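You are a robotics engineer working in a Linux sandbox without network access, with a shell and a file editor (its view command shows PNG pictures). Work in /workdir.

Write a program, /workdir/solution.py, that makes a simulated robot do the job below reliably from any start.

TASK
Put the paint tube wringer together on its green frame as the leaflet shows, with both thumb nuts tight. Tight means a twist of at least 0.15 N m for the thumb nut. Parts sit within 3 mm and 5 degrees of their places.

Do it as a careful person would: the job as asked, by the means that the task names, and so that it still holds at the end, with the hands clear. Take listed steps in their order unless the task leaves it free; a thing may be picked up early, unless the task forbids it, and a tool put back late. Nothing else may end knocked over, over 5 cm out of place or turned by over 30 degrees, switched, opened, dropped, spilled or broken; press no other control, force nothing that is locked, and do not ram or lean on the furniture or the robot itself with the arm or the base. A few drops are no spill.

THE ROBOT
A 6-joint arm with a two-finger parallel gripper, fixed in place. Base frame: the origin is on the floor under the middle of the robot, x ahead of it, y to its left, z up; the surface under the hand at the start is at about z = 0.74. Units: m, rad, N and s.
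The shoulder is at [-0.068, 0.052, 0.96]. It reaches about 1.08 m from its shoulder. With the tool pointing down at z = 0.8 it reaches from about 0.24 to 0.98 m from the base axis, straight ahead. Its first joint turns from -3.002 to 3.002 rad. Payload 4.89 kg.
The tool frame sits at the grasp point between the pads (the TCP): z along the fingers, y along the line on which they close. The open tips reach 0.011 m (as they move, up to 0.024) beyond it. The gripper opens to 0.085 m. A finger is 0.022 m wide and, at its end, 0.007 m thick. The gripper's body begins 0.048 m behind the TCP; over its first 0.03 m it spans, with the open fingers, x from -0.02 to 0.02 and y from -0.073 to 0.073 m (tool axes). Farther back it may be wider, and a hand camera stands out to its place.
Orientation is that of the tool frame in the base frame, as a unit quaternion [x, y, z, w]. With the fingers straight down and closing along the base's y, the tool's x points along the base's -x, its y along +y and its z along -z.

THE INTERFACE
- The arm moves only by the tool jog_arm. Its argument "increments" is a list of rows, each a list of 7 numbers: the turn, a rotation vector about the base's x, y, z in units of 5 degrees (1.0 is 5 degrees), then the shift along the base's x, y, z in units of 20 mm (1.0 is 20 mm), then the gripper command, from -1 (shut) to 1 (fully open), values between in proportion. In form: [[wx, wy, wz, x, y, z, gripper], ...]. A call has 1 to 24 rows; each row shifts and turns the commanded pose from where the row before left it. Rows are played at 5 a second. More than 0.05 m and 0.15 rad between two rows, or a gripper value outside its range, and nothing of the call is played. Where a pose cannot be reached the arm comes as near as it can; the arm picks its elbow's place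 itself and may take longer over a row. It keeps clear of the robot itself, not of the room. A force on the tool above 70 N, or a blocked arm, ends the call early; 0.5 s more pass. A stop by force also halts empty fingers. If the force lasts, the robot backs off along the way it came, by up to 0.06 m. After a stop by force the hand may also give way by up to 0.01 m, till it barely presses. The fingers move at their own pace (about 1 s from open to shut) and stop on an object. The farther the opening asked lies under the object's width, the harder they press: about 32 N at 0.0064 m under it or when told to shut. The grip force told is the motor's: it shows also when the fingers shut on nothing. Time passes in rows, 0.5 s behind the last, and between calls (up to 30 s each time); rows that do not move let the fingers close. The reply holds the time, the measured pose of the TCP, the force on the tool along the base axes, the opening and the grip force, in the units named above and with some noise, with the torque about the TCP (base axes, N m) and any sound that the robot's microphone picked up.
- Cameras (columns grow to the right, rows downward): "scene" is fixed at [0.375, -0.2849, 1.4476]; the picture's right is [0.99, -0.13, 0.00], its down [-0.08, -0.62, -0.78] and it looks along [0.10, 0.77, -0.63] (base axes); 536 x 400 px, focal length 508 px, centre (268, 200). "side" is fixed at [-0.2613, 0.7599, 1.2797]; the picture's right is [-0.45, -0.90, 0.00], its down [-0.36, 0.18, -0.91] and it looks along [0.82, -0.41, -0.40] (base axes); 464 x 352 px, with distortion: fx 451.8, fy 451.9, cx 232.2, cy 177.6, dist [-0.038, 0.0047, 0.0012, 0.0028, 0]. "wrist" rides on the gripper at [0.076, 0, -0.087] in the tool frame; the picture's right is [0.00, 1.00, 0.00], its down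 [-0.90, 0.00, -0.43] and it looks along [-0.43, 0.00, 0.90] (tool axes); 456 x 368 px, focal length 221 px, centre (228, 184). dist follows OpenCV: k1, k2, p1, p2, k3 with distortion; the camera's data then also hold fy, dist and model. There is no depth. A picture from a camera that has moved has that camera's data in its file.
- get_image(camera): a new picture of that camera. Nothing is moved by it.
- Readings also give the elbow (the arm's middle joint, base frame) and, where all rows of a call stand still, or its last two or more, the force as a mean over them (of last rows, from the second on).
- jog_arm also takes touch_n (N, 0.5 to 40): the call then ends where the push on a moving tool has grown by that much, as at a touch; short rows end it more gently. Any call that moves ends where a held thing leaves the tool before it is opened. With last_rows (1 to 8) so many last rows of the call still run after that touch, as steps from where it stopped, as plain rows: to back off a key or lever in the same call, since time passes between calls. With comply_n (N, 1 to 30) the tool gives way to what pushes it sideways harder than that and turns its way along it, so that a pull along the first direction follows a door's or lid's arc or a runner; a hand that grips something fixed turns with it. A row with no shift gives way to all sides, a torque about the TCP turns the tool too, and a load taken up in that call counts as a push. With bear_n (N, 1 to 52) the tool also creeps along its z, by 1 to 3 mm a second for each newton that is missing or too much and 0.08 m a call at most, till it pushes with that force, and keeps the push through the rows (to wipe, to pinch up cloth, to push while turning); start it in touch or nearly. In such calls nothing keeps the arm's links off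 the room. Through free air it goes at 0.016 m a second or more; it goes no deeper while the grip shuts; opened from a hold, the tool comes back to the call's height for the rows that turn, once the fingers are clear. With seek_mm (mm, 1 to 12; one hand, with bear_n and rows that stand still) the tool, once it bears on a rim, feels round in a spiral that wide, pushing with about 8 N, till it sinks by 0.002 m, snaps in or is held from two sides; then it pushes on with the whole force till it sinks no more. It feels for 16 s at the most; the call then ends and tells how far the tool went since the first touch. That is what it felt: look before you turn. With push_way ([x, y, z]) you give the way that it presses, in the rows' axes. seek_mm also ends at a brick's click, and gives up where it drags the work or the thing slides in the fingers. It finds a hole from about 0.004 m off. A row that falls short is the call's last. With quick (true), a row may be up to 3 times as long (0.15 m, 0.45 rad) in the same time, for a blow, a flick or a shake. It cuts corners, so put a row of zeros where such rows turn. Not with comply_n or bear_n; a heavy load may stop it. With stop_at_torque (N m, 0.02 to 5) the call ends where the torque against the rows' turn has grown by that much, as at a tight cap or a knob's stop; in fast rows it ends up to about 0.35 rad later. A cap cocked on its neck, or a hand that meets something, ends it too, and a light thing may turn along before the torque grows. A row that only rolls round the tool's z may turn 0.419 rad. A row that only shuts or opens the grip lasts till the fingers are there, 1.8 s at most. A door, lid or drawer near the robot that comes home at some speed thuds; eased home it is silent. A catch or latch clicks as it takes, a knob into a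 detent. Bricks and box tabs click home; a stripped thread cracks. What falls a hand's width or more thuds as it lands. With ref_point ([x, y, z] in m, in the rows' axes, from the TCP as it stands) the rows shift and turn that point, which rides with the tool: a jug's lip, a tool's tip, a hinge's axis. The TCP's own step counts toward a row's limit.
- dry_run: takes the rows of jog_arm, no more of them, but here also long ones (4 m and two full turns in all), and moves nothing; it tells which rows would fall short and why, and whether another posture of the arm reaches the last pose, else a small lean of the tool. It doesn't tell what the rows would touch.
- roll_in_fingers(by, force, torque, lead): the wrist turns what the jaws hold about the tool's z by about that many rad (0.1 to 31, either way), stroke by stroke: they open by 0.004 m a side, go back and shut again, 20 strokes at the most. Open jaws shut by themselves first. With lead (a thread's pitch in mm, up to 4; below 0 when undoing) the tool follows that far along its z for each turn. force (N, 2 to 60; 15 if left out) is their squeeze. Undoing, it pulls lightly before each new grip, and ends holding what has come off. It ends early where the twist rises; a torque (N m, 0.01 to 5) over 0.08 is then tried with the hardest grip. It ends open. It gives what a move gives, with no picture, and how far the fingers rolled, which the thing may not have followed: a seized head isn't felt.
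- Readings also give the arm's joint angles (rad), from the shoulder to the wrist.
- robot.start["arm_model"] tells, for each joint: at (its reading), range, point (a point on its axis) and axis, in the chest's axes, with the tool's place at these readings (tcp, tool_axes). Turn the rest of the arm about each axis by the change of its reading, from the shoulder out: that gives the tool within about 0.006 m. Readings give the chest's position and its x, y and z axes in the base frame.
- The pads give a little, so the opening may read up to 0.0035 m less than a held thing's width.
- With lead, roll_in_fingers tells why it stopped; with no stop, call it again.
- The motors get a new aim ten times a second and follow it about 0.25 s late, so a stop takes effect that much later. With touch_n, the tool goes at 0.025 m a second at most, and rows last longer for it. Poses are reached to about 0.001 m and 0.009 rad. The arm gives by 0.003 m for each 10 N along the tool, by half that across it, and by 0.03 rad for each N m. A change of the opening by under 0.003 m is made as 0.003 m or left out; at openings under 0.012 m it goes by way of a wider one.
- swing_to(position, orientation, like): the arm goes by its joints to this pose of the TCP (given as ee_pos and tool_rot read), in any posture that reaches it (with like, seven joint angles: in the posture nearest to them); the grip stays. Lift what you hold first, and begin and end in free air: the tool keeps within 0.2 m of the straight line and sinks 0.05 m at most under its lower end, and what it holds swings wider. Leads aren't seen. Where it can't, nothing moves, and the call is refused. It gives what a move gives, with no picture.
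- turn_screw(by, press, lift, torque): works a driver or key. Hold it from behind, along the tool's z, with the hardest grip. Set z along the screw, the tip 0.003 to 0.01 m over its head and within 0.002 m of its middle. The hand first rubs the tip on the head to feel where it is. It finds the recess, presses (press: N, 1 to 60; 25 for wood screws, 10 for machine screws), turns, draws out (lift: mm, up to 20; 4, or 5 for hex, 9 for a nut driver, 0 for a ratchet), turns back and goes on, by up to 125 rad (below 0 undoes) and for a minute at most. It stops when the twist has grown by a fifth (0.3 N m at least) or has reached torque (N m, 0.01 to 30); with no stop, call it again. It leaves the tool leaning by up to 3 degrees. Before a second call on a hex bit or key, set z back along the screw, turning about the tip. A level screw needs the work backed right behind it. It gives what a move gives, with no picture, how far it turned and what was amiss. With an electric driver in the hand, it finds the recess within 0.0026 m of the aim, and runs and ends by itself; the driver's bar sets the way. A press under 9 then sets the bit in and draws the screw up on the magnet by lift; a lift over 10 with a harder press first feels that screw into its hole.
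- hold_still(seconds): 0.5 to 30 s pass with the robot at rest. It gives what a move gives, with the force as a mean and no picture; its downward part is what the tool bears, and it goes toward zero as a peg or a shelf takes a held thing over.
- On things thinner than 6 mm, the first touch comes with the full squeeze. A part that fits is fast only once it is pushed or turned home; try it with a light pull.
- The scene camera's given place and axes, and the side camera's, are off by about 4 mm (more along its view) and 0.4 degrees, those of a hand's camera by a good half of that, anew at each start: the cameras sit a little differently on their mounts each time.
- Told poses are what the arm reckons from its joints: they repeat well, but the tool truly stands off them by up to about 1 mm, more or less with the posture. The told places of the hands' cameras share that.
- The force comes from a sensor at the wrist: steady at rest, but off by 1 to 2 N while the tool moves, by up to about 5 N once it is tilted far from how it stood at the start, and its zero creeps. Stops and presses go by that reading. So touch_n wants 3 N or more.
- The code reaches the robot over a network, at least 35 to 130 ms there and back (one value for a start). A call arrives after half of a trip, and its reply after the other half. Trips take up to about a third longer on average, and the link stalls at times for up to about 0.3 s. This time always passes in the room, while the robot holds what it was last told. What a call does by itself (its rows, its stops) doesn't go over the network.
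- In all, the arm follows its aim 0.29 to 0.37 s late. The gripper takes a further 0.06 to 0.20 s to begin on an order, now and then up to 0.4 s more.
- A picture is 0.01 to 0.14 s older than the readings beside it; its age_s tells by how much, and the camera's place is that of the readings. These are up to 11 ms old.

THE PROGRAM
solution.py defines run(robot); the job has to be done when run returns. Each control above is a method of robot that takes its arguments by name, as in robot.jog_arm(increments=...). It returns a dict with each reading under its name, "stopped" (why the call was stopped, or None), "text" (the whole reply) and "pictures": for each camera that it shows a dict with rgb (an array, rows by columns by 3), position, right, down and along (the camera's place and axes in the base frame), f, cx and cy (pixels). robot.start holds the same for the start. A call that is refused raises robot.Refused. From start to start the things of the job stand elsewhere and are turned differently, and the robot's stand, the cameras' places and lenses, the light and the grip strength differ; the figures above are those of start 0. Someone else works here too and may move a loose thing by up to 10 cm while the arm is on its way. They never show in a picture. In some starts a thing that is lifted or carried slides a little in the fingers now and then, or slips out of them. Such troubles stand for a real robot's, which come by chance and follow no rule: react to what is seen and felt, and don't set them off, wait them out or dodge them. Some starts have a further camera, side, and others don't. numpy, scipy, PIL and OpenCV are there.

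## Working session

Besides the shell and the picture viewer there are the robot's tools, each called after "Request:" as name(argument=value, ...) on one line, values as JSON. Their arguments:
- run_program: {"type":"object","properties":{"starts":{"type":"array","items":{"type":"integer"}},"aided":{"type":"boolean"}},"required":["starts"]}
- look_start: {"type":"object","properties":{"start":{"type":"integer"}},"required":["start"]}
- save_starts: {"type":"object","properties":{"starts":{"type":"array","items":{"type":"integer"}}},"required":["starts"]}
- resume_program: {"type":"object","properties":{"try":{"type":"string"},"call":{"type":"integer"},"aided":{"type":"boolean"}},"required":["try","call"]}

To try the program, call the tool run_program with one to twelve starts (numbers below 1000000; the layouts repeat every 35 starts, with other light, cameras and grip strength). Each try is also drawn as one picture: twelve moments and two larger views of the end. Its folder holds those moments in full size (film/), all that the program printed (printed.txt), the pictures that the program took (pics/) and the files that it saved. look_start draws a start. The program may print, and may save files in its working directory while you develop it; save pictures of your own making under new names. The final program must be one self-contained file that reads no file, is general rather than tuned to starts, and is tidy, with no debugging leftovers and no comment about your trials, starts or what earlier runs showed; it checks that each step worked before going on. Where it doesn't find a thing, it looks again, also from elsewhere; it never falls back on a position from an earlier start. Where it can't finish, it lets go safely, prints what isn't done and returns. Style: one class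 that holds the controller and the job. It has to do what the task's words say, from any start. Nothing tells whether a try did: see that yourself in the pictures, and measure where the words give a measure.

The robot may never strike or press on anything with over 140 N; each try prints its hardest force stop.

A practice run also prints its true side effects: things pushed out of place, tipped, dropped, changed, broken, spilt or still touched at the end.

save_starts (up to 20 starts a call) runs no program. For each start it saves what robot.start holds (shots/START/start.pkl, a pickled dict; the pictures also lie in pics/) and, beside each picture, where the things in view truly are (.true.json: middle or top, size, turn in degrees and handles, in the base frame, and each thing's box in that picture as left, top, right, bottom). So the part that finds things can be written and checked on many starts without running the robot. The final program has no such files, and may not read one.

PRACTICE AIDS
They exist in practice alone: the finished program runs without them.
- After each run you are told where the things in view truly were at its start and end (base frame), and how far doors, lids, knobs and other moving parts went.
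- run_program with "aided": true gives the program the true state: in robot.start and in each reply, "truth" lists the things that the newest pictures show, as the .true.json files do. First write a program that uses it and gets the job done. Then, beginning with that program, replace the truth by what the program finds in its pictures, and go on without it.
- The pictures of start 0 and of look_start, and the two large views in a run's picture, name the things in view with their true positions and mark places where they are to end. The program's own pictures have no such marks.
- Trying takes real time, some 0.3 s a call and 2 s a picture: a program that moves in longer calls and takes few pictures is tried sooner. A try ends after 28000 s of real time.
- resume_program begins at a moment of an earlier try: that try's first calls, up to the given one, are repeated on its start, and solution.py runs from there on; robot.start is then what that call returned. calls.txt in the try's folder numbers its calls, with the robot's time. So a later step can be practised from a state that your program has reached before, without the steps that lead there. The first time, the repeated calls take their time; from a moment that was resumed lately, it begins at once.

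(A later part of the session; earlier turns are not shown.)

```bash
cd /workdir && cat src/b_view.py
```

```text
# A view is a picture with its camera's pose. "Things" are pairs of a shape and its pose.

ANY_AXES = Rotation.from_quat(np.random.default_rng(0).normal(size=(400, 4))).as_matrix()


def make_view(picture):
    image = picture["rgb"].astype(np.float32)
    smooth = cv2.GaussianBlur(np.sqrt(image + 8) * 20, (0, 0), 0.6)
    axes = np.array([picture["right"], picture["down"], picture["along"]]).T
    return SimpleNamespace(
        image=image, f=picture["f"], centre=np.array([picture["cx"], picture["cy"]]) - 0.5,
        camera=pose(picture["position"], Rotation.from_matrix(axes).as_matrix()),
        slopes=[cv2.Sobel(smooth, -1, *order, scale=1 / 8) for order in ((1, 0), (0, 1))],
        blind=np.zeros(image.shape[:2], bool))


def project(view, points):
    seen = carry(inverse(view.camera), points)
    return seen[..., :2] / np.maximum(seen[..., 2:], 0.005) * view.f + view.centre


def pixel_rays(view, pixels):
    flat = (np.asarray(pixels, float) - view.centre) / view.f
    return np.concatenate([flat, np.ones_like(flat[..., :1])], axis=-1) @ view.camera[:3, :3].T


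def on_level(view, pixels, level):
    """Where the rays through pixels meet a level plane."""
    rays = pixel_rays(view, pixels)
    return view.camera[:3, 3] + rays * (level - view.camera[2, 3]) / np.minimum(rays[..., 2:], -0.02)


def in_picture(view, pixels, margin=0):
    """Tells for each pixel whether it lies in the picture and clear of the hand."""
    height, width = view.blind.shape
    inside = np.all((pixels >= margin) & (pixels < (width - 1 - margin, height - 1 - margin)), axis=1)
    columns, rows = pixels[inside].round().astype(int).T
    inside[inside] = ~view.blind[rows, columns]
    return inside


def silhouette(view, things, grow=0):
    mask = np.zeros(view.blind.shape, np.uint8)
    for model, placing in things:
        for corners in model.corners:
            pixels = np.clip(project(view, carry(placing, corners)), -3000, 3000)
            cv2.fillConvexPoly(mask, cv2.convexHull((pixels * 8).round().astype(np.int32)), 1, shift=3)
    return cv2.dilate(mask, np.ones((2 * grow + 1,) * 2, np.uint8)) > 0


def visible_edges(view, model, placing, others=()):
    """The edge points of a shape that a view shows, with their pixels and pixel normals."""
    eye = view.camera[:3, 3]
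    own, tangents = outline_points(model, carry(inverse(placing), eye))
    points = carry(placing, own)
    pixels = project(view, points)
    along = project(view, carry(placing, own + 0.1 * MM * tangents)) - pixels
    keep = in_picture(view, pixels, 4)
    keep &= np.linalg.norm(along, axis=1) * np.linalg.norm(points - eye, axis=1) > 0.03 * MM * view.f
    keep[keep] = ~hidden(points[keep], eye, [(model, placing), *others])
    along = unit(along[keep])
    return points[keep], pixels[keep], np.c_[-along[:, 1], along[:, 0]]


def find_edges(view, pixels, normals, reach):
    """Looks along each normal for the likeliest colour step: its offset and its strength."""
    offsets = np.arange(-np.ceil(2 * reach) - 1, np.ceil(2 * reach) + 2) / 2
    where = (pixels[:, None] + offsets[:, None] * normals[:, None]).astype(np.float32)
    across = sum(cv2.remap(slope, where, None, cv2.INTER_CUBIC) * normals[:, k, None, None]
                 for k, slope in enumerate(view.slopes))
    strength = np.linalg.norm(across, axis=2)
    left, middle, right = strength[:, :-2], strength[:, 1:-1], strength[:, 2:]
    merit = (middle >= left) * (middle > right) * np.sqrt(middle) * np.exp(-(offsets[1:-1] / reach) ** 2)
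    best = np.arange(len(pixels)), merit.argmax(axis=1)
    fine = 0.25 * (right - left)[best] / np.maximum((2 * middle - left - right)[best], 1e-6)
    return offsets[1:-1][best[1]] + np.clip(fine, -0.25, 0.25), middle[best] * (merit[best] > 0)


def edge_equations(view, model, placing, others, reach):
    """How the edges in a view answer to steps of the shape and of the camera, and their misses."""
    points, pixels, normals = visible_edges(view, model, placing, others)
    if not len(points):
        return np.zeros((0, 12)), np.zeros(0), np.zeros(0)
    misses, strength = find_edges(view, pixels, normals, reach)
    seen = carry(inverse(view.camera), points)
    rate = np.c_[normals, -(normals * seen[:, :2]).sum(axis=1) / seen[:, 2]] * view.f / seen[:, 2:]
    outer = rate @ view.camera[:3, :3].T
    rows = np.c_[outer, np.cross(points - placing[:3, 3], outer), -rate, -np.cross(seen, rate)]
    return rows, misses, np.clip((strength - 2.5) / 8, 0, 1)


def refine(views, model, placing, play, axes=np.eye(3), others=(), reaches=(3, 2, 1.5, 1.2),
           camera_play=(0, 0)):
    """Fits a shape to the edges in the views, and with camera_play the camera's mount too.

    play is the doubt in the shape's place (3 in mm) and turn (3 in degrees) along the axes.
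    The result has the pose, the mount's change and the share of the edges that were found.
    """
    doubt = np.r_[play, np.repeat(camera_play, 3)] * np.tile(np.repeat([MM, DEG], 3), 2)
    scale = np.kron(np.diag([1, 1, 0, 0]), axes) + np.diag(np.repeat([0, 1], 6))
    scale, total, mount = scale * doubt, np.zeros(12), np.eye(4)
    for reach in reaches:
        shifted = [SimpleNamespace(**{**vars(view), "camera": view.camera @ mount}) for view in views]
        rows, misses, trust = map(np.concatenate, zip(
            *(edge_equations(view, model, placing, others, reach) for view in shifted)))
        rows, step = rows @ scale, np.zeros(12)
        for softness in (1.0, 0.6, 0.4, 0.3, 0.3):
            weights = trust / (1 + ((misses - rows @ step) / (softness * reach)) ** 2) ** 2
            step = np.linalg.solve((rows.T * weights) @ rows + np.eye(12), (rows.T * weights) @ misses - total)
        total, change = total + step, scale @ step
        placing, mount = moved(placing, change[:3], change[3:6]), mount @ pose(change[6:9], turn(change[9:]))
    found = trust * (np.abs(misses - rows @ step) < 0.7)
    return SimpleNamespace(pose=placing, mount=mount, share=found.sum() / max(len(found), 20), count=len(found))


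def ramp(values, low, high):
    return np.clip((values - low) / (high - low), 0, 1)


def table_tones(tones, usable):
    """The table's tones around each pixel; they carry the light's and the camera's cast."""
    brown = usable & (np.abs(tones[..., 0] - 0.25) < 0.19) & (tones[..., 1] > 0.05)
    typical = np.float32(np.median(tones[brown], axis=0) if brown.sum() > 2000 else (0.19, 0.22, 4.8))
    weights = np.float32(usable & np.all(np.abs(tones - typical) < (0.08, 0.07, 0.8), axis=2))[..., None]
    sums = np.dstack([(tones - typical) * weights, weights])
    for _ in range(2):
        sums = cv2.blur(sums, (61, 61))
    return typical + sums[..., :3] / (sums[..., 3:] + 0.05)


def colour_maps(view):
    """How well each pixel suits each material, from 0 to 1."""
    if not hasattr(view, "colours"):
        image = cv2.GaussianBlur(view.image, (0, 0), 0.7)
        red, green, blue = np.log(image + 6).transpose(2, 0, 1)
        tones = np.dstack([red - green, green - blue, green])
        warm, yellow, light = (tones - table_tones(tones, ~view.blind)).transpose(2, 0, 1)
        plain = ramp(warm, -0.36, -0.28) * ramp(warm, 0.25, 0.15)
        grey = plain * ramp(warm, -0.04, -0.09) * ramp(yellow, -0.04, -0.1)
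        dark = plain * ramp(yellow, 0.3, 0.15)
        glare = ramp(image[..., :2].min(axis=2), 232, 248)
        view.colours = {
            "table": ramp(np.hypot(warm, yellow), 0.1, 0.06) * ramp(light, -0.9, -0.6),
            "green": ramp(red - green, 0.0, -0.2) * ramp(green - blue, -0.08, 0.0),
            "pale green": ramp(warm, -0.24, -0.32) * ramp(yellow - warm, 0.03, 0.1),
            "brass": np.maximum(ramp(yellow, 0.22, 0.38) * ramp(warm, -0.36, -0.28) * ramp(warm, 0.7, 0.5), glare),
            "black": np.maximum(dark * ramp(light, -0.6, -0.9), grey * ramp(light, 0.6, 0.3)),
            "steel": np.maximum(dark * ramp(light, -0.6, -0.9), grey),
            "red": ramp(warm, 0.4, 0.7) * ramp(yellow, 0.3, 0.1),
            "wood": ramp(yellow, 0.03, 0.08) * ramp(yellow, 0.5, 0.38) * ramp(warm, -0.12, -0.06),
            "paper": grey * ramp(light, -0.2, 0.1)}
    return view.colours


def blobs(mask, least):
    """The pixels (column, row) of each patch of the mask that has at least so many."""
    count, labels, stats, _ = cv2.connectedComponentsWithStats(mask.astype(np.uint8))
    return [np.argwhere(labels == k)[:, ::-1] for k in range(1, count) if stats[k, cv2.CC_STAT_AREA] >= least]


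def patch_area(view, pixels, level):
    """The area that a patch of pixels shows to the camera, if it lies at this level."""
    seen = carry(inverse(view.camera), on_level(view, pixels.mean(axis=0), level))
    return len(pixels) * (seen[2] / view.f) ** 2 * seen[2] / np.linalg.norm(seen)


def clues(view, colours, things=(), tone=None):
    """The view with three layers: how each pixel suits the colours, whether that tells anything
    (it doesn't on the hand or on known things of that tone), and how high it meets a known thing."""
    level, alike = np.zeros(view.blind.shape, np.float32), np.zeros(view.blind.shape, np.uint8)
    eye = view.camera[:3, 3]
    for model, placing in things:
        rows, columns = np.nonzero(silhouette(view, [(model, placing)]))
        rays = pixel_rays(view, np.c_[columns, rows])
        runs = first_hit(carry(inverse(placing), eye), rays @ placing[:3, :3], model)
        heights = eye[2] + runs * np.minimum(rays[:, 2], -0.02)
        nearer = heights > level[rows, columns]
        level[rows[nearer], columns[nearer]] = heights[nearer]
        alike[rows[nearer], columns[nearer]] = model.tone in (tone, "any")
    suits = np.max([colour_maps(view)[colour] for colour in colours], axis=0)
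    telling = ~view.blind & (cv2.dilate(alike, np.ones((5, 5), np.uint8)) == 0)
    layers = np.float32(np.dstack([suits, telling, cv2.dilate(level, np.ones((3, 3), np.uint8))]))
    return SimpleNamespace(**{**vars(view), "layers": layers})


def evidence(view, points, level):
    """For a table of points: the colour's evidence and its weight, which is zero where a known
    thing rises above the level."""
    suits, weight, cover = cv2.split(cv2.remap(view.layers, np.float32(project(view, points)), None, cv2.INTER_LINEAR))
    weight = weight * (cover < level + 2 * MM)
    return np.array([suits * weight, weight])


def search(views, model, placings, shifts):
    """Tries poses that share one place at each of the shifts; gives (score, pose), best first.

    The score tells how much more the shape's inside suits the colour than its surroundings do.
    """
    place, cell = placings[0][:3, 3], max(MM, model.radius / 36)
    half, reach = int(1.1 * model.radius / cell) + 4, int(1.1 * np.linalg.norm(shifts, axis=1).max() / cell) + 1
    size, totals = 2 * (half + reach) + 1, 0
    for view in views:
        eye = view.camera[:3, 3]
        near = SimpleNamespace(camera=moved(view.camera, 0, swing(view.camera[:3, 2], unit(place - eye))),
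                               f=np.linalg.norm(place - eye) / cell, centre=half + reach, blind=np.zeros((size, size)))
        suits, weight = evidence(view, eye + pixel_rays(near, grid(range(size), range(size))[..., ::-1]), place[2])
        columns, rows = (project(near, place + shifts) - half).round().clip(0, 2 * reach).astype(int).T
        scores = np.zeros((len(placings), len(shifts)))
        for score, placing in zip(scores, placings):
            inside = np.float32(silhouette(near, [(model, placing)])[reach:-reach, reach:-reach])
            for sign, mask in ((1, inside), (-1, cv2.dilate(inside, np.ones((7, 7), np.uint8)) - inside)):
                seen = np.maximum(cv2.matchTemplate(weight, mask, cv2.TM_CCORR), 0.3 * mask.sum() + 1)
                score += sign * (cv2.matchTemplate(suits, mask, cv2.TM_CCORR) / seen)[rows, columns]
        totals = totals + scores / len(views)
    results = [(scores.max(), moved(placing, shifts[scores.argmax()])) for scores, placing in zip(totals, placings)]
    return sorted(results, key=lambda result: -result[0])


def shifts_within(across, upright, count=10):
    steps = np.linspace(-1, 1, 2 * count + 1)
    return grid(across * steps, across * steps, upright * steps[::2] if upright else [0.0]).reshape(-1, 3)


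def exposure(view, model, placing, things):
    """The share of a shape that is in the picture and not behind the hand or the things."""
    points = carry(placing, model.points[::4]) + UP * 2 * MM
    shown = in_picture(view, project(view, points), 4)
    shown[shown] = ~hidden(points[shown], view.camera[:3, 3], things)
    return shown.mean()


def fit_part(views, kind, guesses, things, span, free=False, tries=3):
    """Fits a part within span of guesses that share one place: its pose and how sure that is.

    Unless it is free, the part keeps its height and turns only about the upright.
    """
    model, near = kind.shape, max(3 * MM, kind.shape.radius / 10)
    worth = np.array([exposure(view, model, guesses[0], things) ** 2 / apart(view.camera, guesses[0]) for view in views])
    views = [views[k] for k in np.argsort(-worth)[:4] if worth[k] > (0.1 if free else 0.25) * worth.max()]
    axes, play = (np.eye(3), (3, 3, 3, 6, 6, 6)) if free else ([UP], (3, 3, 0.3, 0, 0, 6))

    def judge(start):
        start = start if free else pose((*start[:2, 3], guesses[0][2, 3]), start[:3, :3])
        fit = refine(views, model, start, play, others=things, reaches=(3, 3, 2, 1.5, 1.2))
        shade = search(views, model, [fit.pose], np.zeros((1, 3)))[0][0]
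        whole = max(exposure(view, model, fit.pose, things) for view in views)
        score = fit.share * np.sqrt(max(0.0, shade)) * ramp(whole, 0.1, 0.7) * (0.87 if free else 1)
        return SimpleNamespace(kind=kind, pose=levelled(kind, fit.pose), score=score, free=free,
                               share=fit.share, shade=shade,  #dbg
                               )

    fits, starts = [SimpleNamespace(kind=kind, pose=guesses[0], score=0.0, free=free)], []
    for score, start in search(views, model, guesses, shifts_within(span, free * span)) if views else ():
        if score > 0.05 and len(starts) < tries and all(skew(kind, start, other) > 18 * DEG for other in starts):
            starts.append(start)
    for start in starts:
        for step in (8, 4) if kind.small else (8, 4, 4, 2):
            turned = [moved(start, 0, sign * step * DEG * axis) for sign, axis in product((-1, 1), axes)]
            start = search(views, model, [start] + turned, shifts_within(near, free * near, 6))[0][1]
        fits.append(judge(start))
    if starts and len(guesses) == 1:
        fits.append(judge(guesses[0]))
    best = max(fits, key=lambda fit: fit.score)
    hops = [pose(axis * length * MM) for axis, length in product(np.eye(3)[:2 + free], (-6, -3, 3, 6))]
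    for _ in range(3 if best.score > 0.15 and not kind.small else 0):
        rival = max((judge(best.pose @ hop) for hop in hops + turns_about(1, (-5, 5) * free)), key=lambda fit: fit.score)
        if rival.score < 1.06 * best.score:
            break
        best = rival
    return best


def all_yaws(kind, placing):
    """The pose turned about the upright in steps, till the part looks as it did."""
    placings = [placing]
    for yaw in range(12, 360, 12):
        turned = moved(placing, 0, UP * yaw * DEG)
        if skew(kind, turned, placing) < 6 * DEG:
            break
        placings.append(turned)
    return placings


def recognise(views, kind, place, table, things):
    """The best account of a part near a place: on the table in one of its ways, any way at all, or level on something."""
    span = 0.4 * kind.shape.radius + 4 * MM
    lying = [moved(attitude, (*place[:2], table)) for attitude in kind.attitudes]
    fits = [fit_part(views, kind, all_yaws(kind, placing), things, span)
            for placing in lying if abs(placing[2, 3] - place[2]) < kind.shape.radius]
    fits.append(fit_part(views, kind, [pose(place, axes) for axes in ANY_AXES], things, span, free=True, tries=6))
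    downs = kind.downs @ fits[-1].pose[:3, :3].T
    slant = swing(downs[downs[:, 2].argmin()], -UP)
    if fits[-1].score and np.linalg.norm(slant) < 8 * DEG and kind.spin != 0:
        fits.append(fit_part(views, kind, [moved(fits[-1].pose, 0, slant)], things, 2 * MM))
    print("   fits", kind.name, np.round([fit.score for fit in fits], 2))  #dbg
    return max(fits, key=lambda fit: fit.score)


def likely_places(views, kind, middle, span, things, count):
    """Where the views agree on a part's colour, within span of a pose on the table; the likeliest first."""
    cell = 5 * MM
    across = np.arange(-span, span, cell)
    own = grid(across, across, np.arange(6 * MM, 0.135, cell))
    cells = carry(middle, own).reshape(len(across), -1, 3)
    suits, weight = sum(evidence(view, cells, cells[..., 2]) for view in views)
    supports = [thing for thing in things if thing[0].tone != "any"]
    gaps = np.minimum(gap_to(supports, cells.reshape(-1, 3), 0.04), own[..., 2].ravel()).reshape(weight.shape)
    filled = (suits / (weight + 0.5)) ** 3 * ramp(gaps, 0.035, 0.012) * (gaps > 0)
    blur = 0.3 * kind.shape.radius / cell
    scores, cells = gaussian_filter(filled.reshape(own.shape[:3]), (blur, blur, 0.8)).ravel(), cells.reshape(-1, 3)
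    places = []
    while len(places) < count and scores.max() > 0.015:
        places.append(cells[scores.argmax()])
        print("   place", kind.name, np.round(places[-1] - middle[:3, 3], 3), round(scores.max(), 3))  #dbg
        scores[np.linalg.norm(cells - places[-1], axis=1) < kind.shape.radius + 0.012] = 0
    return places


# A chart is a map of the work area round the frame, seen from above.

CELL = 2 * MM
CHART = grid(np.arange(-0.48, 0.43, CELL), np.arange(-0.42, 0.27, CELL), [0.0])[:, :, 0].swapaxes(0, 1)


def chart(views, frame, colour, height, things):
    """The mean of a colour over the views at a height above the table; steep, near views count most."""
    points, sums = carry(frame, CHART + UP * height), 0
    for view in views:
        rays = view.camera[:3, 3] - points
        nearness = 0.3 * rays[..., 2] / (rays ** 2).sum(axis=2)
        sums = sums + evidence(clues(view, [colour], things), points, points[..., 2]) * nearness ** 3
    return np.float32(sums[0] / (sums[1] + 0.01))


def footprint(model, yaw, size):
    """A filter that weighs a shape's footprint against the band around it."""
    inside = np.zeros((2 * size + 1,) * 2, np.uint8)
    for corners in model.corners:
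        cells = (corners @ turn(UP * yaw).T)[:, :2] / CELL + size
        cv2.fillConvexPoly(inside, cv2.convexHull(cells.round().astype(np.int32)), 1)
    around = cv2.dilate(inside, np.ones((9, 9), np.uint8)) - inside
    return np.float32(inside / inside.sum() - around / around.sum())


def chart_peaks(views, frame, coats, height, yaws, things, count=1):
    """The poses on the table at which the charts best show all coats of a thing at a height."""
    charts = {colour: chart(views, frame, colour, height, things) for colour in coats}
    size = int(max(model.radius for model in coats.values()) / CELL) + 6
    scores = np.array([np.min([cv2.filter2D(charts[colour], -1, footprint(model, yaw * DEG, size))
                               for colour, model in coats.items()], axis=0) for yaw in yaws])
    best, peaks = scores.max(axis=0), []
    while len(peaks) < count and best.max() > 0.12:
        row, column = np.unravel_index(best.argmax(), best.shape)
        yaw = yaws[scores[:, row, column].argmax()]
        peaks.append(frame @ pose(CHART[row, column], turn(UP * yaw * DEG)))
        cv2.circle(best, (int(column), int(row)), size - 3, 0, -1)
    return peaks
```

```bash
cd /workdir && cat src/c_ctrl.py
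```

```text
HOVER = 55 * MM
DRAG = 50 * MM
NUT_TORQUE = 0.25
NUT_TRAVEL = 6 * MM
SURVEYS = (((0.25, 0.08), (0.25, -0.15), (0, -0.17), (-0.25, -0.15), (-0.25, 0.08), (0, 0.1)),
           ((-0.33, 0.1), (-0.35, -0.1), (-0.25, -0.28), (0, -0.3), (0.25, -0.28), (0.33, -0.08), (0.3, 0.12)))


class Wringer:
    """Drives the arm and puts the wringer together."""

    def __init__(self, robot):
        self.robot = robot
        self.note(robot.start)
        self.opening = FULL_OPENING
        self.told_mount = inverse(self.tool) @ make_view(robot.start["pictures"]["wrist"]).camera
        self.mount = self.told_mount
        self.arm = self.measure_arm(robot.start)
        self.table = TABLE_HEIGHT
        self.frame = self.bare = self.held = None
        self.fixtures, self.parts = [], []
        self.to_do = [(kind, seat) for kind in LEAFLET_ORDER for seat in kind.seats]

    # The arm

    @staticmethod
    def measure_arm(start):
        model = start["arm_model"]
        points, axes = np.array(model["point"]), np.array(model["axis"])
        links = np.diff(points[[1, 3, 4]], axis=0)
        last = np.array(model["tcp"]) - points[5]
        return SimpleNamespace(
            shoulder=points[0] + start["chest position"], offset=(points[5] - points[0]) @ axes[1],
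            span=np.linalg.norm(np.cross(links, axes[1]), axis=1).sum(),
            wrist=abs(last @ axes[5]), hand=last @ axes[6], roll_limit=model["range"][6][1])

    def posture(self, tool):
        """At a tool pose: the stretch the arm has to spare, its last joint's angle, and its wrist's joints."""
        arm = self.arm
        wrist = tool[:3, 3] - arm.hand * tool[:3, 2]
        out = wrist - arm.shoulder
        swivel = bearing(out) - np.arcsin(min(1.0, arm.offset / np.hypot(*out[:2])))
        side = np.array([-np.sin(swivel), np.cos(swivel), 0])
        ahead = unit(np.cross(tool[:3, 2], side))
        joints = wrist - arm.wrist * ahead - np.outer((0, 0.5, 1), arm.offset * side)
        return SimpleNamespace(spare=arm.span - np.linalg.norm(joints[-1] - arm.shoulder), joints=joints,
                               roll=np.arctan2(ahead @ tool[:3, 1], -ahead @ tool[:3, 0]))

    def reachable(self, tool, spare=6 * MM):
        posture = self.posture(tool)
        return spare <= posture.spare < 0.55 and abs(posture.roll) < self.arm.roll_limit - 0.12

    def pulled_in(self, tool):
        """The pose, drawn towards the shoulder as far as the arm needs."""
        inwards = unit((self.arm.shoulder - tool[:3, 3]) * (1, 1, 0))
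        for _ in range(3):
            tool = moved(tool, inwards * max(0.0, 4 * MM - self.posture(tool).spare))
        return tool

    def note(self, reply):
        self.reply = reply
        self.tool = pose(reply["ee_pos"], Rotation.from_quat(reply["tool_rot"]).as_matrix())
        self.width = reply["width"]

    def follow(self, poses, rest=0, **options):
        """Plays one row for each pose and then rest still ones; tells whether all were played."""
        poses = [self.tool] + list(poses)
        poses += poses[-1:] * rest
        grip = float(np.clip(2 * self.opening / FULL_OPENING - 1, -1, 1))
        rows = [np.r_[turn_vector(new[:3, :3] @ old[:3, :3].T) / (5 * DEG),
                      (new[:3, 3] - old[:3, 3]) / (20 * MM), grip].tolist()
                for old, new in zip(poses, poses[1:])]
        for first in range(0, len(rows), 24):
            self.note(self.robot.jog_arm(increments=rows[first:first + 24], **options))
            if self.reply["stopped"] or apart(self.tool, poses[min(first + 24, len(rows))]) > 10 * MM:
                return False
        return True

    def between(self, start, goal, step=35 * MM):
        """Poses on the straight way to the goal; the wrist turns the way that its joint allows."""
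        lean = swing(start[:3, 2], goal[:3, 2])
        roll = turn_vector((turn(lean) @ start[:3, :3]).T @ goal[:3, :3])[2]
        joint = self.posture(goal).roll - self.posture(start).roll
        roll += 2 * np.pi * round((joint - roll) / (2 * np.pi))
        count = int(np.ceil(max(apart(start, goal) / step, np.hypot(roll, np.linalg.norm(lean)) / 0.14, 0.5)))
        return [pose(start[:3, 3] + share * (goal[:3, 3] - start[:3, 3]),
                     turn(share * lean) @ start[:3, :3] @ turn(UP * share * roll))
                for share in np.arange(1, count + 1) / count]

    def obstacles(self, but=None):
        return self.fixtures + [(part.kind.shape, part.pose) for part in self.parts
                                if part is not but and part is not self.held]

    def clearance(self, tool, opening, things, load=None):
        """The least gap that the wrist, the hand and its load leave to the things; bulky bits keep off the table."""
        balls = hand_balls(opening)
        centres = np.vstack([carry(tool, balls[:, :3]), self.posture(tool).joints])
        radii = np.r_[balls[:, 3], [0.06] * 3]
        gaps = [(gap_to(things, centres, 0.09) - radii).min(),
                (centres[:, 2] - radii)[radii > 0.015].min() - self.table - 18 * MM]
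        if load:
            gaps.append(gap_to(things, carry(tool @ load.grip, load.kind.shape.points[::3]), 0.03).min())
        return min(gaps)

    def travel(self, goal):
        """Goes to the goal through free air, by the lowest way that clears everything; tells whether it arrived."""
        things, ways = self.obstacles() + [(TABLE_TOP, pose(UP * self.table))], []
        opening = max(self.width, self.opening)
        lowest = self.table + (0.075 if apart(self.tool, goal) > 0.03 else 0)
        for level in lowest + np.arange(0, 0.2, 0.015):
            tops = [self.pulled_in(moved(end, UP * max(0.0, level - end[2, 3]))) for end in (self.tool, goal)]
            across = tops[:1] + [self.pulled_in(tool) for tool in self.between(*tops, step=20 * MM)]
            gap = min(self.clearance(tool, opening, things, self.held) for tool in across)
            ways.append((min(gap, 12 * MM) - 0.02 * level, across))
            if gap >= 12 * MM:
                break
        way = [self.tool]
        for tool in max(ways, key=lambda option: option[0])[1] + [goal]:
            way += self.between(way[-1], tool) if not np.allclose(way[-1], tool) else []
        return self.follow(way[1:], rest=3)

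    def go(self, goal, rest=3):
        """Goes straight to the goal."""
        return self.follow(self.between(self.tool, goal, 12 * MM), rest)

    def settle(self, goal):
        """Goes to a near goal and trims the small lag of the joints."""
        moving = self.go(goal)
        for _ in range(5):
            askew = turned_apart(goal, self.tool) > 0.6 * DEG
            if not moving or (np.linalg.norm((goal - self.tool)[:2, 3]) < 0.45 * MM and not askew):
                break
            moving = self.go(goal if askew else moved(self.tool, 0.8 * (goal - self.tool)[:3, 3]), rest=2)

    def feel(self, shift, force, step=2 * MM):
        """Moves slowly by the shift; tells whether the tool was stopped on the way."""
        return not self.follow(self.between(self.tool, moved(self.tool, shift), step), touch_n=force)

    def set_fingers(self, opening):
        self.opening = opening
        self.follow([], rest=2)

    # Seeing

    def look(self):
        view = make_view(self.robot.get_image(camera="wrist")["pictures"]["wrist"])
        view.tool = pose(self.tool[:3, 3], view.camera[:3, :3] @ self.told_mount[:3, :3].T)
        view.camera = view.tool @ self.mount
        view.blind = silhouette(view, [(finger_shape(self.width), view.tool)], grow=2)
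        return view

    def vantage(self, target, distance, heading, slope):
        """The tool pose at which the camera looks at the target, by slope degrees off straight down."""
        axes = hand_axes(heading, slope * DEG - np.arccos(self.mount[2, 2]))
        camera = target - distance * axes @ self.mount[:3, 2]
        return pose(camera - axes @ self.mount[:3, 3], axes)

    def look_at(self, target, distance, heading, slope, lowest, screens=()):
        """Takes a picture of the target from the nearest vantage that the arm can take.

        The tool stays lowest over the table or higher, and the screens are not to hide the target.
        """
        options = product((0, 0.03, 0.07, 0.12), range(-150, 181, 15), range(0, 56, 5))
        things, self.opening = self.obstacles(), FULL_OPENING
        for back, aside, steep in sorted(options, key=lambda o: 600 * o[0] + 0.4 * abs(o[1]) + abs(o[2] - slope)):
            tool = self.vantage(target, distance + back, heading + aside * DEG, steep)
            if (tool[2, 3] > self.table + lowest and self.reachable(tool)
                    and not hidden(target[None], (tool @ self.mount)[:3, 3], screens)[0]
                    and self.clearance(tool, FULL_OPENING, things) > 15 * MM):
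                self.travel(tool)
                return [self.look()]
        return []

    def look_round(self, target, stations, lowest, screens=()):
        """Takes pictures of the target from stations: degrees aside, degrees of slope and distance."""
        outward = bearing(target - self.arm.shoulder)
        return [view for aside, slope, distance in stations
                for view in self.look_at(target, distance, outward + aside * DEG, slope, lowest, screens)]

    def circle_frame(self, lowest):
        stations = ((0, 45, 0.2), (-60, 30, 0.2), (-130, 5, 0.21), (0, 5, 0.27), (60, 30, 0.2), (115, 5, 0.21))
        return self.look_round(carry(self.frame, UP * 0.06), stations, lowest)

    def tour(self, places):
        return [view for x, y in places
                for view in self.look_at(carry(self.frame, (x, y, 0)), 0.3, bearing(self.frame[:, 1]), 15, 0.17)]

    # The frame

    def green_places(self, view):
        """Where a view shows green things as large as the frame, the largest first."""
        level = self.table + 0.03
        patches = sorted(blobs((colour_maps(view)["green"] > 0.5) & ~view.blind, 100), key=len, reverse=True)
        places = [on_level(view, patch.mean(axis=0), level) for patch in patches
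                  if 0.005 < patch_area(view, patch, level) < 0.03]
        return [place for place in places if 0.3 < np.hypot(*place[:2]) < 1.15]

    def match_frame(self, view):
        for place in self.green_places(view)[:3]:
            placings = [pose((*place[:2], self.table), turn(UP * yaw * DEG)) for yaw in range(0, 180, 6)]
            for span in (0.05, 0.02):
                score, best = search([clues(view, ["green"])], FRAME, placings, shifts_within(span, 0))[0]
                placings = [moved(best, 0, UP * yaw * DEG) for yaw in range(-12, 13, 2)]
            fit = refine([view], FRAME, best, (9, 9, 3, 0, 0, 5), reaches=(4, 3, 2, 1.5, 1.2))
            print("frame match", round(score, 2), round(fit.share, 2))  #dbg
            if score > 0.55 and fit.share > 0.25:
                return fit.pose
        return None

    def frame_leads(self):
        """Places worth a look for the frame: green things in sight, then all round the arm."""
        for picture in self.robot.start["pictures"].values():
            yield from self.green_places(make_view(picture))[:2]
        for aside in (0, 30, -30, 60, -60, 90, -90):
            angle = np.clip(bearing(self.robot.start["ee_pos"]) + aside * DEG, -2.5, 2.5)
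            yield np.array([0.8 * np.cos(angle), 0.8 * np.sin(angle), self.table])

    def find_frame(self):
        for lead in self.frame_leads():
            for view in self.look_round(lead, [(0, 20, 0.42)], 0.31):
                self.frame = self.match_frame(view)
                if self.frame is not None:
                    self.fixtures = [(FRAME, self.frame)]
                    return
        raise RuntimeError("the green frame wasn't found")

    def face_frame(self, views):
        """Turns the frame's pose so that its label is where the views show it."""
        label = layer(list(product(range(-24, 25, 3), (-37, -35, -33))), 12) * MM
        options, brightness = [self.frame, moved(self.frame, 0, UP * np.pi)], []
        for placing in options:
            points, shades = carry(placing, label), []
            for view in views:
                pixels = project(view, points)
                shown = in_picture(view, pixels) & ~hidden(points, view.camera[:3, 3], [(FRAME, placing)])
                columns, rows = pixels[shown].round().astype(int).T
                shades += list(1 - colour_maps(view)["green"][rows, columns])
            brightness.append(np.mean(shades) if shades else 0.5)
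        print("label", np.round(brightness, 2))  #dbg
        self.frame = options[int(np.argmax(brightness))]

    def calibrate(self):
        """Looks at the frame from several sides and fits both its pose and the camera's mount."""
        views = self.circle_frame(0.15)
        self.face_frame(views)
        fit = refine(views, FRAME, self.frame, (9, 9, 2, 0, 0, 3), camera_play=(3, 0.3),
                     reaches=(6, 5, 4, 3, 2, 1.5, 1.2, 1.2))
        if fit.share < 0.3:
            raise RuntimeError("the green frame couldn't be measured")
        self.frame, self.mount, self.table = fit.pose, self.mount @ fit.mount, fit.pose[2, 3]
        self.fixtures = [(FRAME, self.frame), (BENCH_END, self.frame)]
        for view in views:
            view.camera = view.tool @ self.mount
        print("frame", np.round(self.frame[:3, 3] / MM, 1), round(bearing(self.frame[:, 0]) / DEG, 2), "share", round(fit.share, 2), "mount", np.round(self.mount[:3, 3] / MM, 2), np.round(turn_vector(fit.mount[:3, :3]) / DEG, 2))  #dbg
        return views
```

```bash
cd /workdir && sed -n 1,260p src/d_job.py
```

```text
    # Finding the parts

    def add_part(self, kind, placing, state):
        """A part's state is "lost", "doubtful", "seen" (from afar), "measured" (from near by) or "fitted"."""
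        self.parts.append(SimpleNamespace(kind=kind, pose=placing, state=state, free=False))
        return self.parts[-1]

    def survey(self, views):
        """Finds what lies in the work area, each thing before those that it may hide or be taken for."""
        for peak in chart_peaks(views, self.frame, {"paper": LEAFLET_FOOT}, 0.0, range(-30, 31, 2), self.fixtures):
            self.fixtures.append((LEAFLET, peak))
        self.add_finds(views, DRIVE)
        self.add_finds(views, UPPER)
        things = self.obstacles()
        for peak in chart_peaks(views, self.frame, REST.coats, 8 * MM, range(-90, 90, 6), things):
            hints = [clues(view, REST.coats, things) for view in views]
            self.fixtures.append((ROLLER_REST, fit_part(hints, REST, all_yaws(REST, peak), things, 0.035).pose))
        self.add_finds(views, BRIDGE)
        self.add_finds(views, SPACERS, BLOCKS, NUTS)
        self.bare = chart(views, self.frame, "table", 0.0, [])

    def add_finds(self, views, *kinds):
        """Adds the parts of these kinds; the likeliest finds come first and rule out others."""
        finds = [find for kind in kinds for find in self.upright_finds(views, kind)]
        self.finds += finds  #dbg
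        for find in sorted(finds, key=lambda find: -find.score):
            kind = find.kind
            if (find.score > 0.2 and sum(part.kind is kind for part in self.parts) < len(kind.seats)
                    and all(apart(find.pose, part.pose) > 0.014 for part in self.parts)):
                self.add_part(kind, find.pose, "seen" if find.score > 0.45 and kind.spin != 0 else "doubtful")
                print("found", self.tell(self.parts[-1]), round(find.score, 2))  #dbg

    def tell(self, part):  #dbg
        own = inverse(self.frame) @ part.pose  #dbg
        return f"{part.kind.name} {np.round(own[:3, 3] / MM, 1)} x{np.round(own[:3, 0], 2)} z{np.round(own[:3, 2], 2)} {part.state} {'free' if part.free else ''}"  #dbg
  #dbg
    def upright_finds(self, views, kind):
        things, upright = self.obstacles(), kind.attitudes[0]
        hints = [clues(view, kind.coats, things, kind.shape.tone) for view in views]
        yaws, count = (range(0, 180, 45), 7) if kind.small else (range(0, 360, 6), 3)
        for peak in chart_peaks(views, self.frame, kind.coats, upright[2, 3], yaws, things, count):
            guesses = all_yaws(kind, peak @ upright) if kind.small else [peak @ upright]
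            yield fit_part(hints, kind, guesses, things, 12 * MM)
            if kind.spin == 0:
                yield fit_part(hints, kind, guesses, things, 12 * MM, free=True)

    def leads(self, part):
        """Places where a part may be: where it was, round about there, on the frame, then anywhere."""
        def spots(views, middle, span, count):
            things = self.obstacles(but=part)
            hints = [clues(view, part.kind.coats, things, part.kind.shape.tone) for view in views]
            return likely_places(hints, part.kind, middle, span, things, count) if views else []

        last = pose((*part.pose[:2, 3], self.table))
        if part.state != "lost":
            yield part.pose[:3, 3]
        if apart(last, self.frame) > 0.12:
            yield from spots(self.look_round(last[:3, 3], [(-70, 25, 0.3), (0, 20, 0.3), (70, 25, 0.3)], 0.18), last, 0.16, 3)
        yield from spots(self.circle_frame(0.18), self.frame, 0.2, 3)
        for places in SURVEYS:
            yield from spots(self.tour(places), self.frame, 0.46, 5)

    def inspect(self, part, seat):
        """Looks at a part's supposed place from several sides; gives the best fit that they allow."""
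        kind, place, things = part.kind, part.pose[:3, 3], self.obstacles(but=part)
        distance = 0.16 + kind.shape.radius
        stations = [(aside, slope, distance) for aside, slope in ((-80, 30), (0, 40), (80, 30), (0, 0))]
        views = self.look_round(place, stations, 0.07, things) or self.look_round(place, stations, 0.07)
        hints = [clues(view, kind.coats, things, kind.shape.tone) for view in views]
        fits = [SimpleNamespace(score=0.0)]
        if hints and apart(part.pose, self.frame @ seat) < 0.07:
            fits.append(fit_part(hints, kind, [self.frame @ seat], things, 1 * MM))
            print("   on seat", round(fits[-1].score, 2))  #dbg
        below = pose((*place[:2], self.table))
        for spot in likely_places(hints, kind, below, 0.02 + kind.shape.radius / 2, things, 2) if hints else ():
            fit = recognise(hints, kind, spot, self.table, things)
            rivals = [recognise(hints, other, spot, self.table, things).score for other in (SPACERS, NUTS)
                      if other is not kind and other.shape.tone == kind.shape.tone]
            if fit.score > 0.85 * max(rivals, default=0.0):
                fits.append(fit)
        return max(fits, key=lambda fit: fit.score)

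    def find(self, part, seat):
        """Follows the leads till the part is measured."""
        finds = []
        for lead in self.leads(part):
            part.pose = pose(lead, part.pose[:3, :3])
            finds.append(self.inspect(part, seat))
            best = max(finds, key=lambda fit: fit.score)
            print("inspect", part.kind.name, np.round(carry(inverse(self.frame), lead) / MM), round(finds[-1].score, 2))  #dbg
            if best.score > max(0.2, 0.45 - 0.05 * len(finds)):
                part.pose, part.free, part.state = best.pose, best.free, "measured"
                print("measured", self.tell(part), round(best.score, 2), round(best.share, 2), round(best.shade, 2))  #dbg
                return
        raise RuntimeError(f"the {part.kind.name} wasn't found")

    def sight(self, part):
        """Fits a part anew in one close picture; tells whether it may be taken to lie there."""
        kind, things = part.kind, self.obstacles(but=part)
        guesses = all_yaws(kind, part.pose) if kind.small and part.state == "seen" else [part.pose]
        hint = clues(self.look(), kind.coats, things, kind.shape.tone)
        found = fit_part([hint], kind, guesses, things, 15 * MM if part.state == "seen" else 6 * MM)
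        print("sight", kind.name, round(found.score, 2), np.round((found.pose - part.pose)[:3, 3] / MM, 1), round(skew(kind, found.pose, part.pose) / DEG))  #dbg
        if found.score > 0.3:
            part.pose = min((found.pose @ same for same in kind.alike), key=lambda new: turned_apart(new, part.pose))
        return found.score > 0.3 or (part.state == "measured" and (
            found.score > 0.15 or exposure(hint, kind.shape, part.pose, things) < 0.6))

    # Picking up

    def grips(self, part):
        """The ways in which the fingers can close on a part: a cost, the tool's pose, the width, and
        whether the pads meet it squarely."""
        kind, floor = part.kind, max(self.table, underside(part.kind.shape, part.pose))
        cants = (0, 1, -1, 2, -2) if kind.spin is None else (0,)
        for spin, (axis, width), side, cant in product(kind.spins, kind.spans, turns_about(2, (0, 180)), cants):
            closing = (part.pose @ spin)[:3, :3] @ CLOSING_ALONG[axis] @ side[:3, :3]
            closing = turn(unit(np.cross(closing[:, 1], UP)) * cant * min(0.1, 2 * MM / width)) @ closing
            if abs(closing[2, 1]) > 0.7:
                continue
            for axes in closing @ SWINGS:
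                if axes[2, 2] > -np.cos(LEANS[0]):
                    continue
                for offset, rise in product(kind.offsets, (0, 4 * MM) if part.free else (0,)):
                    tool = backed(pose(carry(part.pose, (offset, 0, 0)), axes), tip_reach(width) + kind.tips)
                    lack = floor + 1.5 * MM - carry(tool, tip_corners(width + 12 * MM))[:, 2].min()
                    if lack < (9 * MM if tilt(tool) > 25 * DEG and abs(axes[2, 1]) < 0.2 else 5 * MM):
                        tool = moved(tool, UP * (max(0.0, lack) + rise))
                        cost = 0.6 * tilt(tool) / DEG + (0.4 * abs(offset - kind.offsets[0]) + 3 * rise) / MM
                        yield cost + 8 * abs(cant), tool, width, cant == 0

    def choose_grip(self, part, seat, failed=()):
        """The best grip that the arm reaches and that leaves the fingers room; None if there is none."""
        kind, options = part.kind, []
        for cost, tool, width, square in self.grips(part):
            if self.reachable(tool) and self.reachable(backed(tool, HOVER), 2 * MM):
                tippings, lean = laying(kind, inverse(tool) @ part.pose)
                direct = (square and tippings == 0 and width == kind.spans[0][1] and abs(lean) < 7 * DEG
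                          and (kind.spin == 0 or not part.free))
                cost += 4 * abs(self.posture(tool).roll) + 3 * turned_apart(tool, self.tool)
                cost += 25 * sum(apart(tool, old) < 8 * MM and turned_apart(tool, old) < 20 * DEG for old in failed)
                regrips = 0 if direct else 1 + tippings
                options.append(SimpleNamespace(cost=cost + 70 * regrips, tool=tool, width=width, regrips=regrips))
        things, best = self.obstacles(but=part), None
        for grip in sorted(options, key=lambda grip: grip.cost):
            if best and grip.cost >= best.cost:
                break
            for slack in (16 * MM, 8 * MM):
                opening = grip.width + slack
                gap = self.clearance(grip.tool, opening, things)
                if gap > -1 * MM:
                    gap = min(gap, self.clearance(grip.tool, opening, [(kind.shape, part.pose)]) + 5 * MM,
                              *(self.clearance(backed(grip.tool, back), opening, things) for back in (0.02, HOVER)))
                cost = grip.cost + 5 * (slack < 10 * MM) + 1.2 * max(0.0, 8 - gap / MM) ** 2
                if gap > -1 * MM and (not best or cost < best.cost):
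                    extra = grip.regrips == 0 and self.seating(kind, inverse(grip.tool) @ part.pose, seat) is None
                    if not best or cost + 70 * extra < best.cost:
                        best = SimpleNamespace(**{**vars(grip), "cost": cost + 70 * extra, "opening": opening,
                                                  "gap": gap, "regrips": grip.regrips + extra})
        return best

    def seating(self, kind, grip, seat):
        """The best tool pose that puts a part, held at grip, on its seat; None if there is none."""
        things = self.fixtures + [(part.kind.shape, part.pose) for part in self.parts if part.state == "fitted"]
        tools = [self.frame @ seat @ same @ inverse(grip) for same in kind.alike]
        for tool in sorted(tools, key=lambda tool: tilt(tool) / DEG + 2 * abs(self.posture(tool).roll)):
            if (tilt(tool) < 12 * DEG and self.reachable(moved(tool, UP * (kind.entry + 5 * MM)), 2 * MM)
                    and self.clearance(tool, kind.spans[0][1] + 7 * MM, things) > -1.5 * MM):
                return tool
        return None

    def aim(self, part, seat, failed):
        """Hovers over a part and looks; gives the grip to take, or None if there is none or the part is gone."""
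        for _ in range(3):
            grip, before = self.choose_grip(part, seat, failed), part.pose
            if grip is None:
                return None
            print("grip", part.kind.name, round(grip.cost), "tilt", round(tilt(grip.tool) / DEG), "regrips", grip.regrips, "gap", round(grip.gap / MM, 1), "width", grip.width)  #dbg
            self.opening = grip.opening
            if not self.travel(backed(grip.tool, HOVER)):
                failed.append(grip.tool)
            elif not self.sight(part):
                part.state = "doubtful"
                return None
            elif apart(part.pose, before) < 4 * MM and turned_apart(part.pose, before) < 10 * DEG:
                grip.tool = part.pose @ inverse(before) @ grip.tool
                return grip
        return None

    def take(self, part, grip):
        """Closes the fingers on a part and lifts it; tells whether that worked."""
        self.go(backed(grip.tool, 35 * MM), rest=2)
        self.feel((grip.tool - self.tool)[:3, 3], 5, step=4 * MM)
        print("down", np.round((grip.tool - self.tool)[:3, 3] / MM, 1), self.reply["wrist_force"])  #dbg
        if (grip.tool - self.tool)[:3, 3] @ grip.tool[:3, 2] < (6 if grip.regrips else 2.5) * MM:
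            self.set_fingers(0.0)
            print("closed", self.width, self.reply["grip_force"], self.reply["wrist_force"])  #dbg
            if self.width > 6 * MM:
                self.held, part.width, part.grip = part, self.width, inverse(self.tool) @ part.pose
                part.grip[1, 3] = 0
                part.ready = grip.regrips == 0 and -4.5 * MM < self.width - grip.width < 2 * MM
                stuck = self.feel(-self.tool[:3, 2] * 20 * MM, 18, step=5 * MM)
                if not self.holding():
                    return False
                if not stuck:
                    self.go(backed(grip.tool, HOVER))
                    return self.holding()
            self.held = None
            self.set_fingers(grip.opening)
        self.go(backed(grip.tool, HOVER))
        part.state = "doubtful"
        return False

    def holding(self):
        """Tells whether the part is still in the fingers; if it isn't, notes where it fell from."""
        part = self.held
        if part and (self.reply["grip_force"] < 10 or abs(self.width - part.width) > 3 * MM):
            self.follow([], rest=6)
            part.width, part.ready = self.width, part.ready and abs(self.width - part.width) < 3 * MM
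            if self.width < 6 * MM:
                place = (self.tool @ part.grip)[:2, 3]
                part.pose, part.state, self.held = moved(part.kind.attitudes[0], (*place, self.table)), "lost", None
                print("lost", self.tell(part))  #dbg
                self.go(self.pulled_in(moved(self.tool, UP * np.clip(self.table + 0.2 - self.tool[2, 3], 0, 0.1))))
        return self.held is not None

    def choose_drag(self, part):
        """The tool's pose and way for drawing a part into the open; None if there is none."""
        model, things, centre = part.kind.shape, self.obstacles(but=part), part.pose[:3, 3]
        points = carry(part.pose, model.points[::3]) + UP * 3 * MM
        outwards = unit((centre - self.arm.shoulder) * (1, 1, 0))
        pull = 0.01 + max(0.0, np.linalg.norm(centre - self.arm.shoulder) - 0.92)

        def freedom(way):
            gaps = np.array([gap_to(things, points + way * run, 0.04).min() for run in (0.01, 0.02, 0.04, 0.06)])
            return (gaps + 20 * np.minimum(gaps, 0)).sum() - pull * way @ outwards

        def possible(tools):
            return all(self.reachable(tool) and self.clearance(tool, 0.0, things) > 2 * MM for tool in tools)

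        above, back = centre + UP * 0.2, inverse(part.pose)
        top = above - UP * min(0.2, first_hit(carry(back, above + 6 * MM * (part.kind is NUTS) * outwards), -back[None, :3, 2], model)[0])
        tools = []
        for lean, towards, heading in product((0, 12, 25, 38, 50), range(0, 360, 30), range(0, 360, 30)):
            axes = turn(turn(UP * towards * DEG)[:, 0] * lean * DEG) @ hand_axes(heading * DEG)
            tips = tip_corners(0.0) @ axes.T
            tool = pose(top - tips[tips[:, 2] < tips[:, 2].min() + 2 * MM].mean(axis=0), axes)
            if (lean or not towards) and possible([tool, backed(tool, 0.02), backed(tool, HOVER)]):
                tools.append(tool)
        for way in sorted((turn(UP * angle * DEG)[:, 0] for angle in range(0, 360, 15)), key=freedom, reverse=True):
            for tool in tools:
                if possible([moved(tool, way * DRAG), moved(tool, way * DRAG / 2), backed(moved(tool, way * DRAG), HOVER)]):
                    return tool, way
        return None

    def drag(self, part):
        """Presses the shut fingers on a part that can't be gripped and draws it into the open."""
        choice = self.choose_drag(part)
        if choice is None:
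            raise RuntimeError(f"the {part.kind.name} lies where the hand can't get at it")
```

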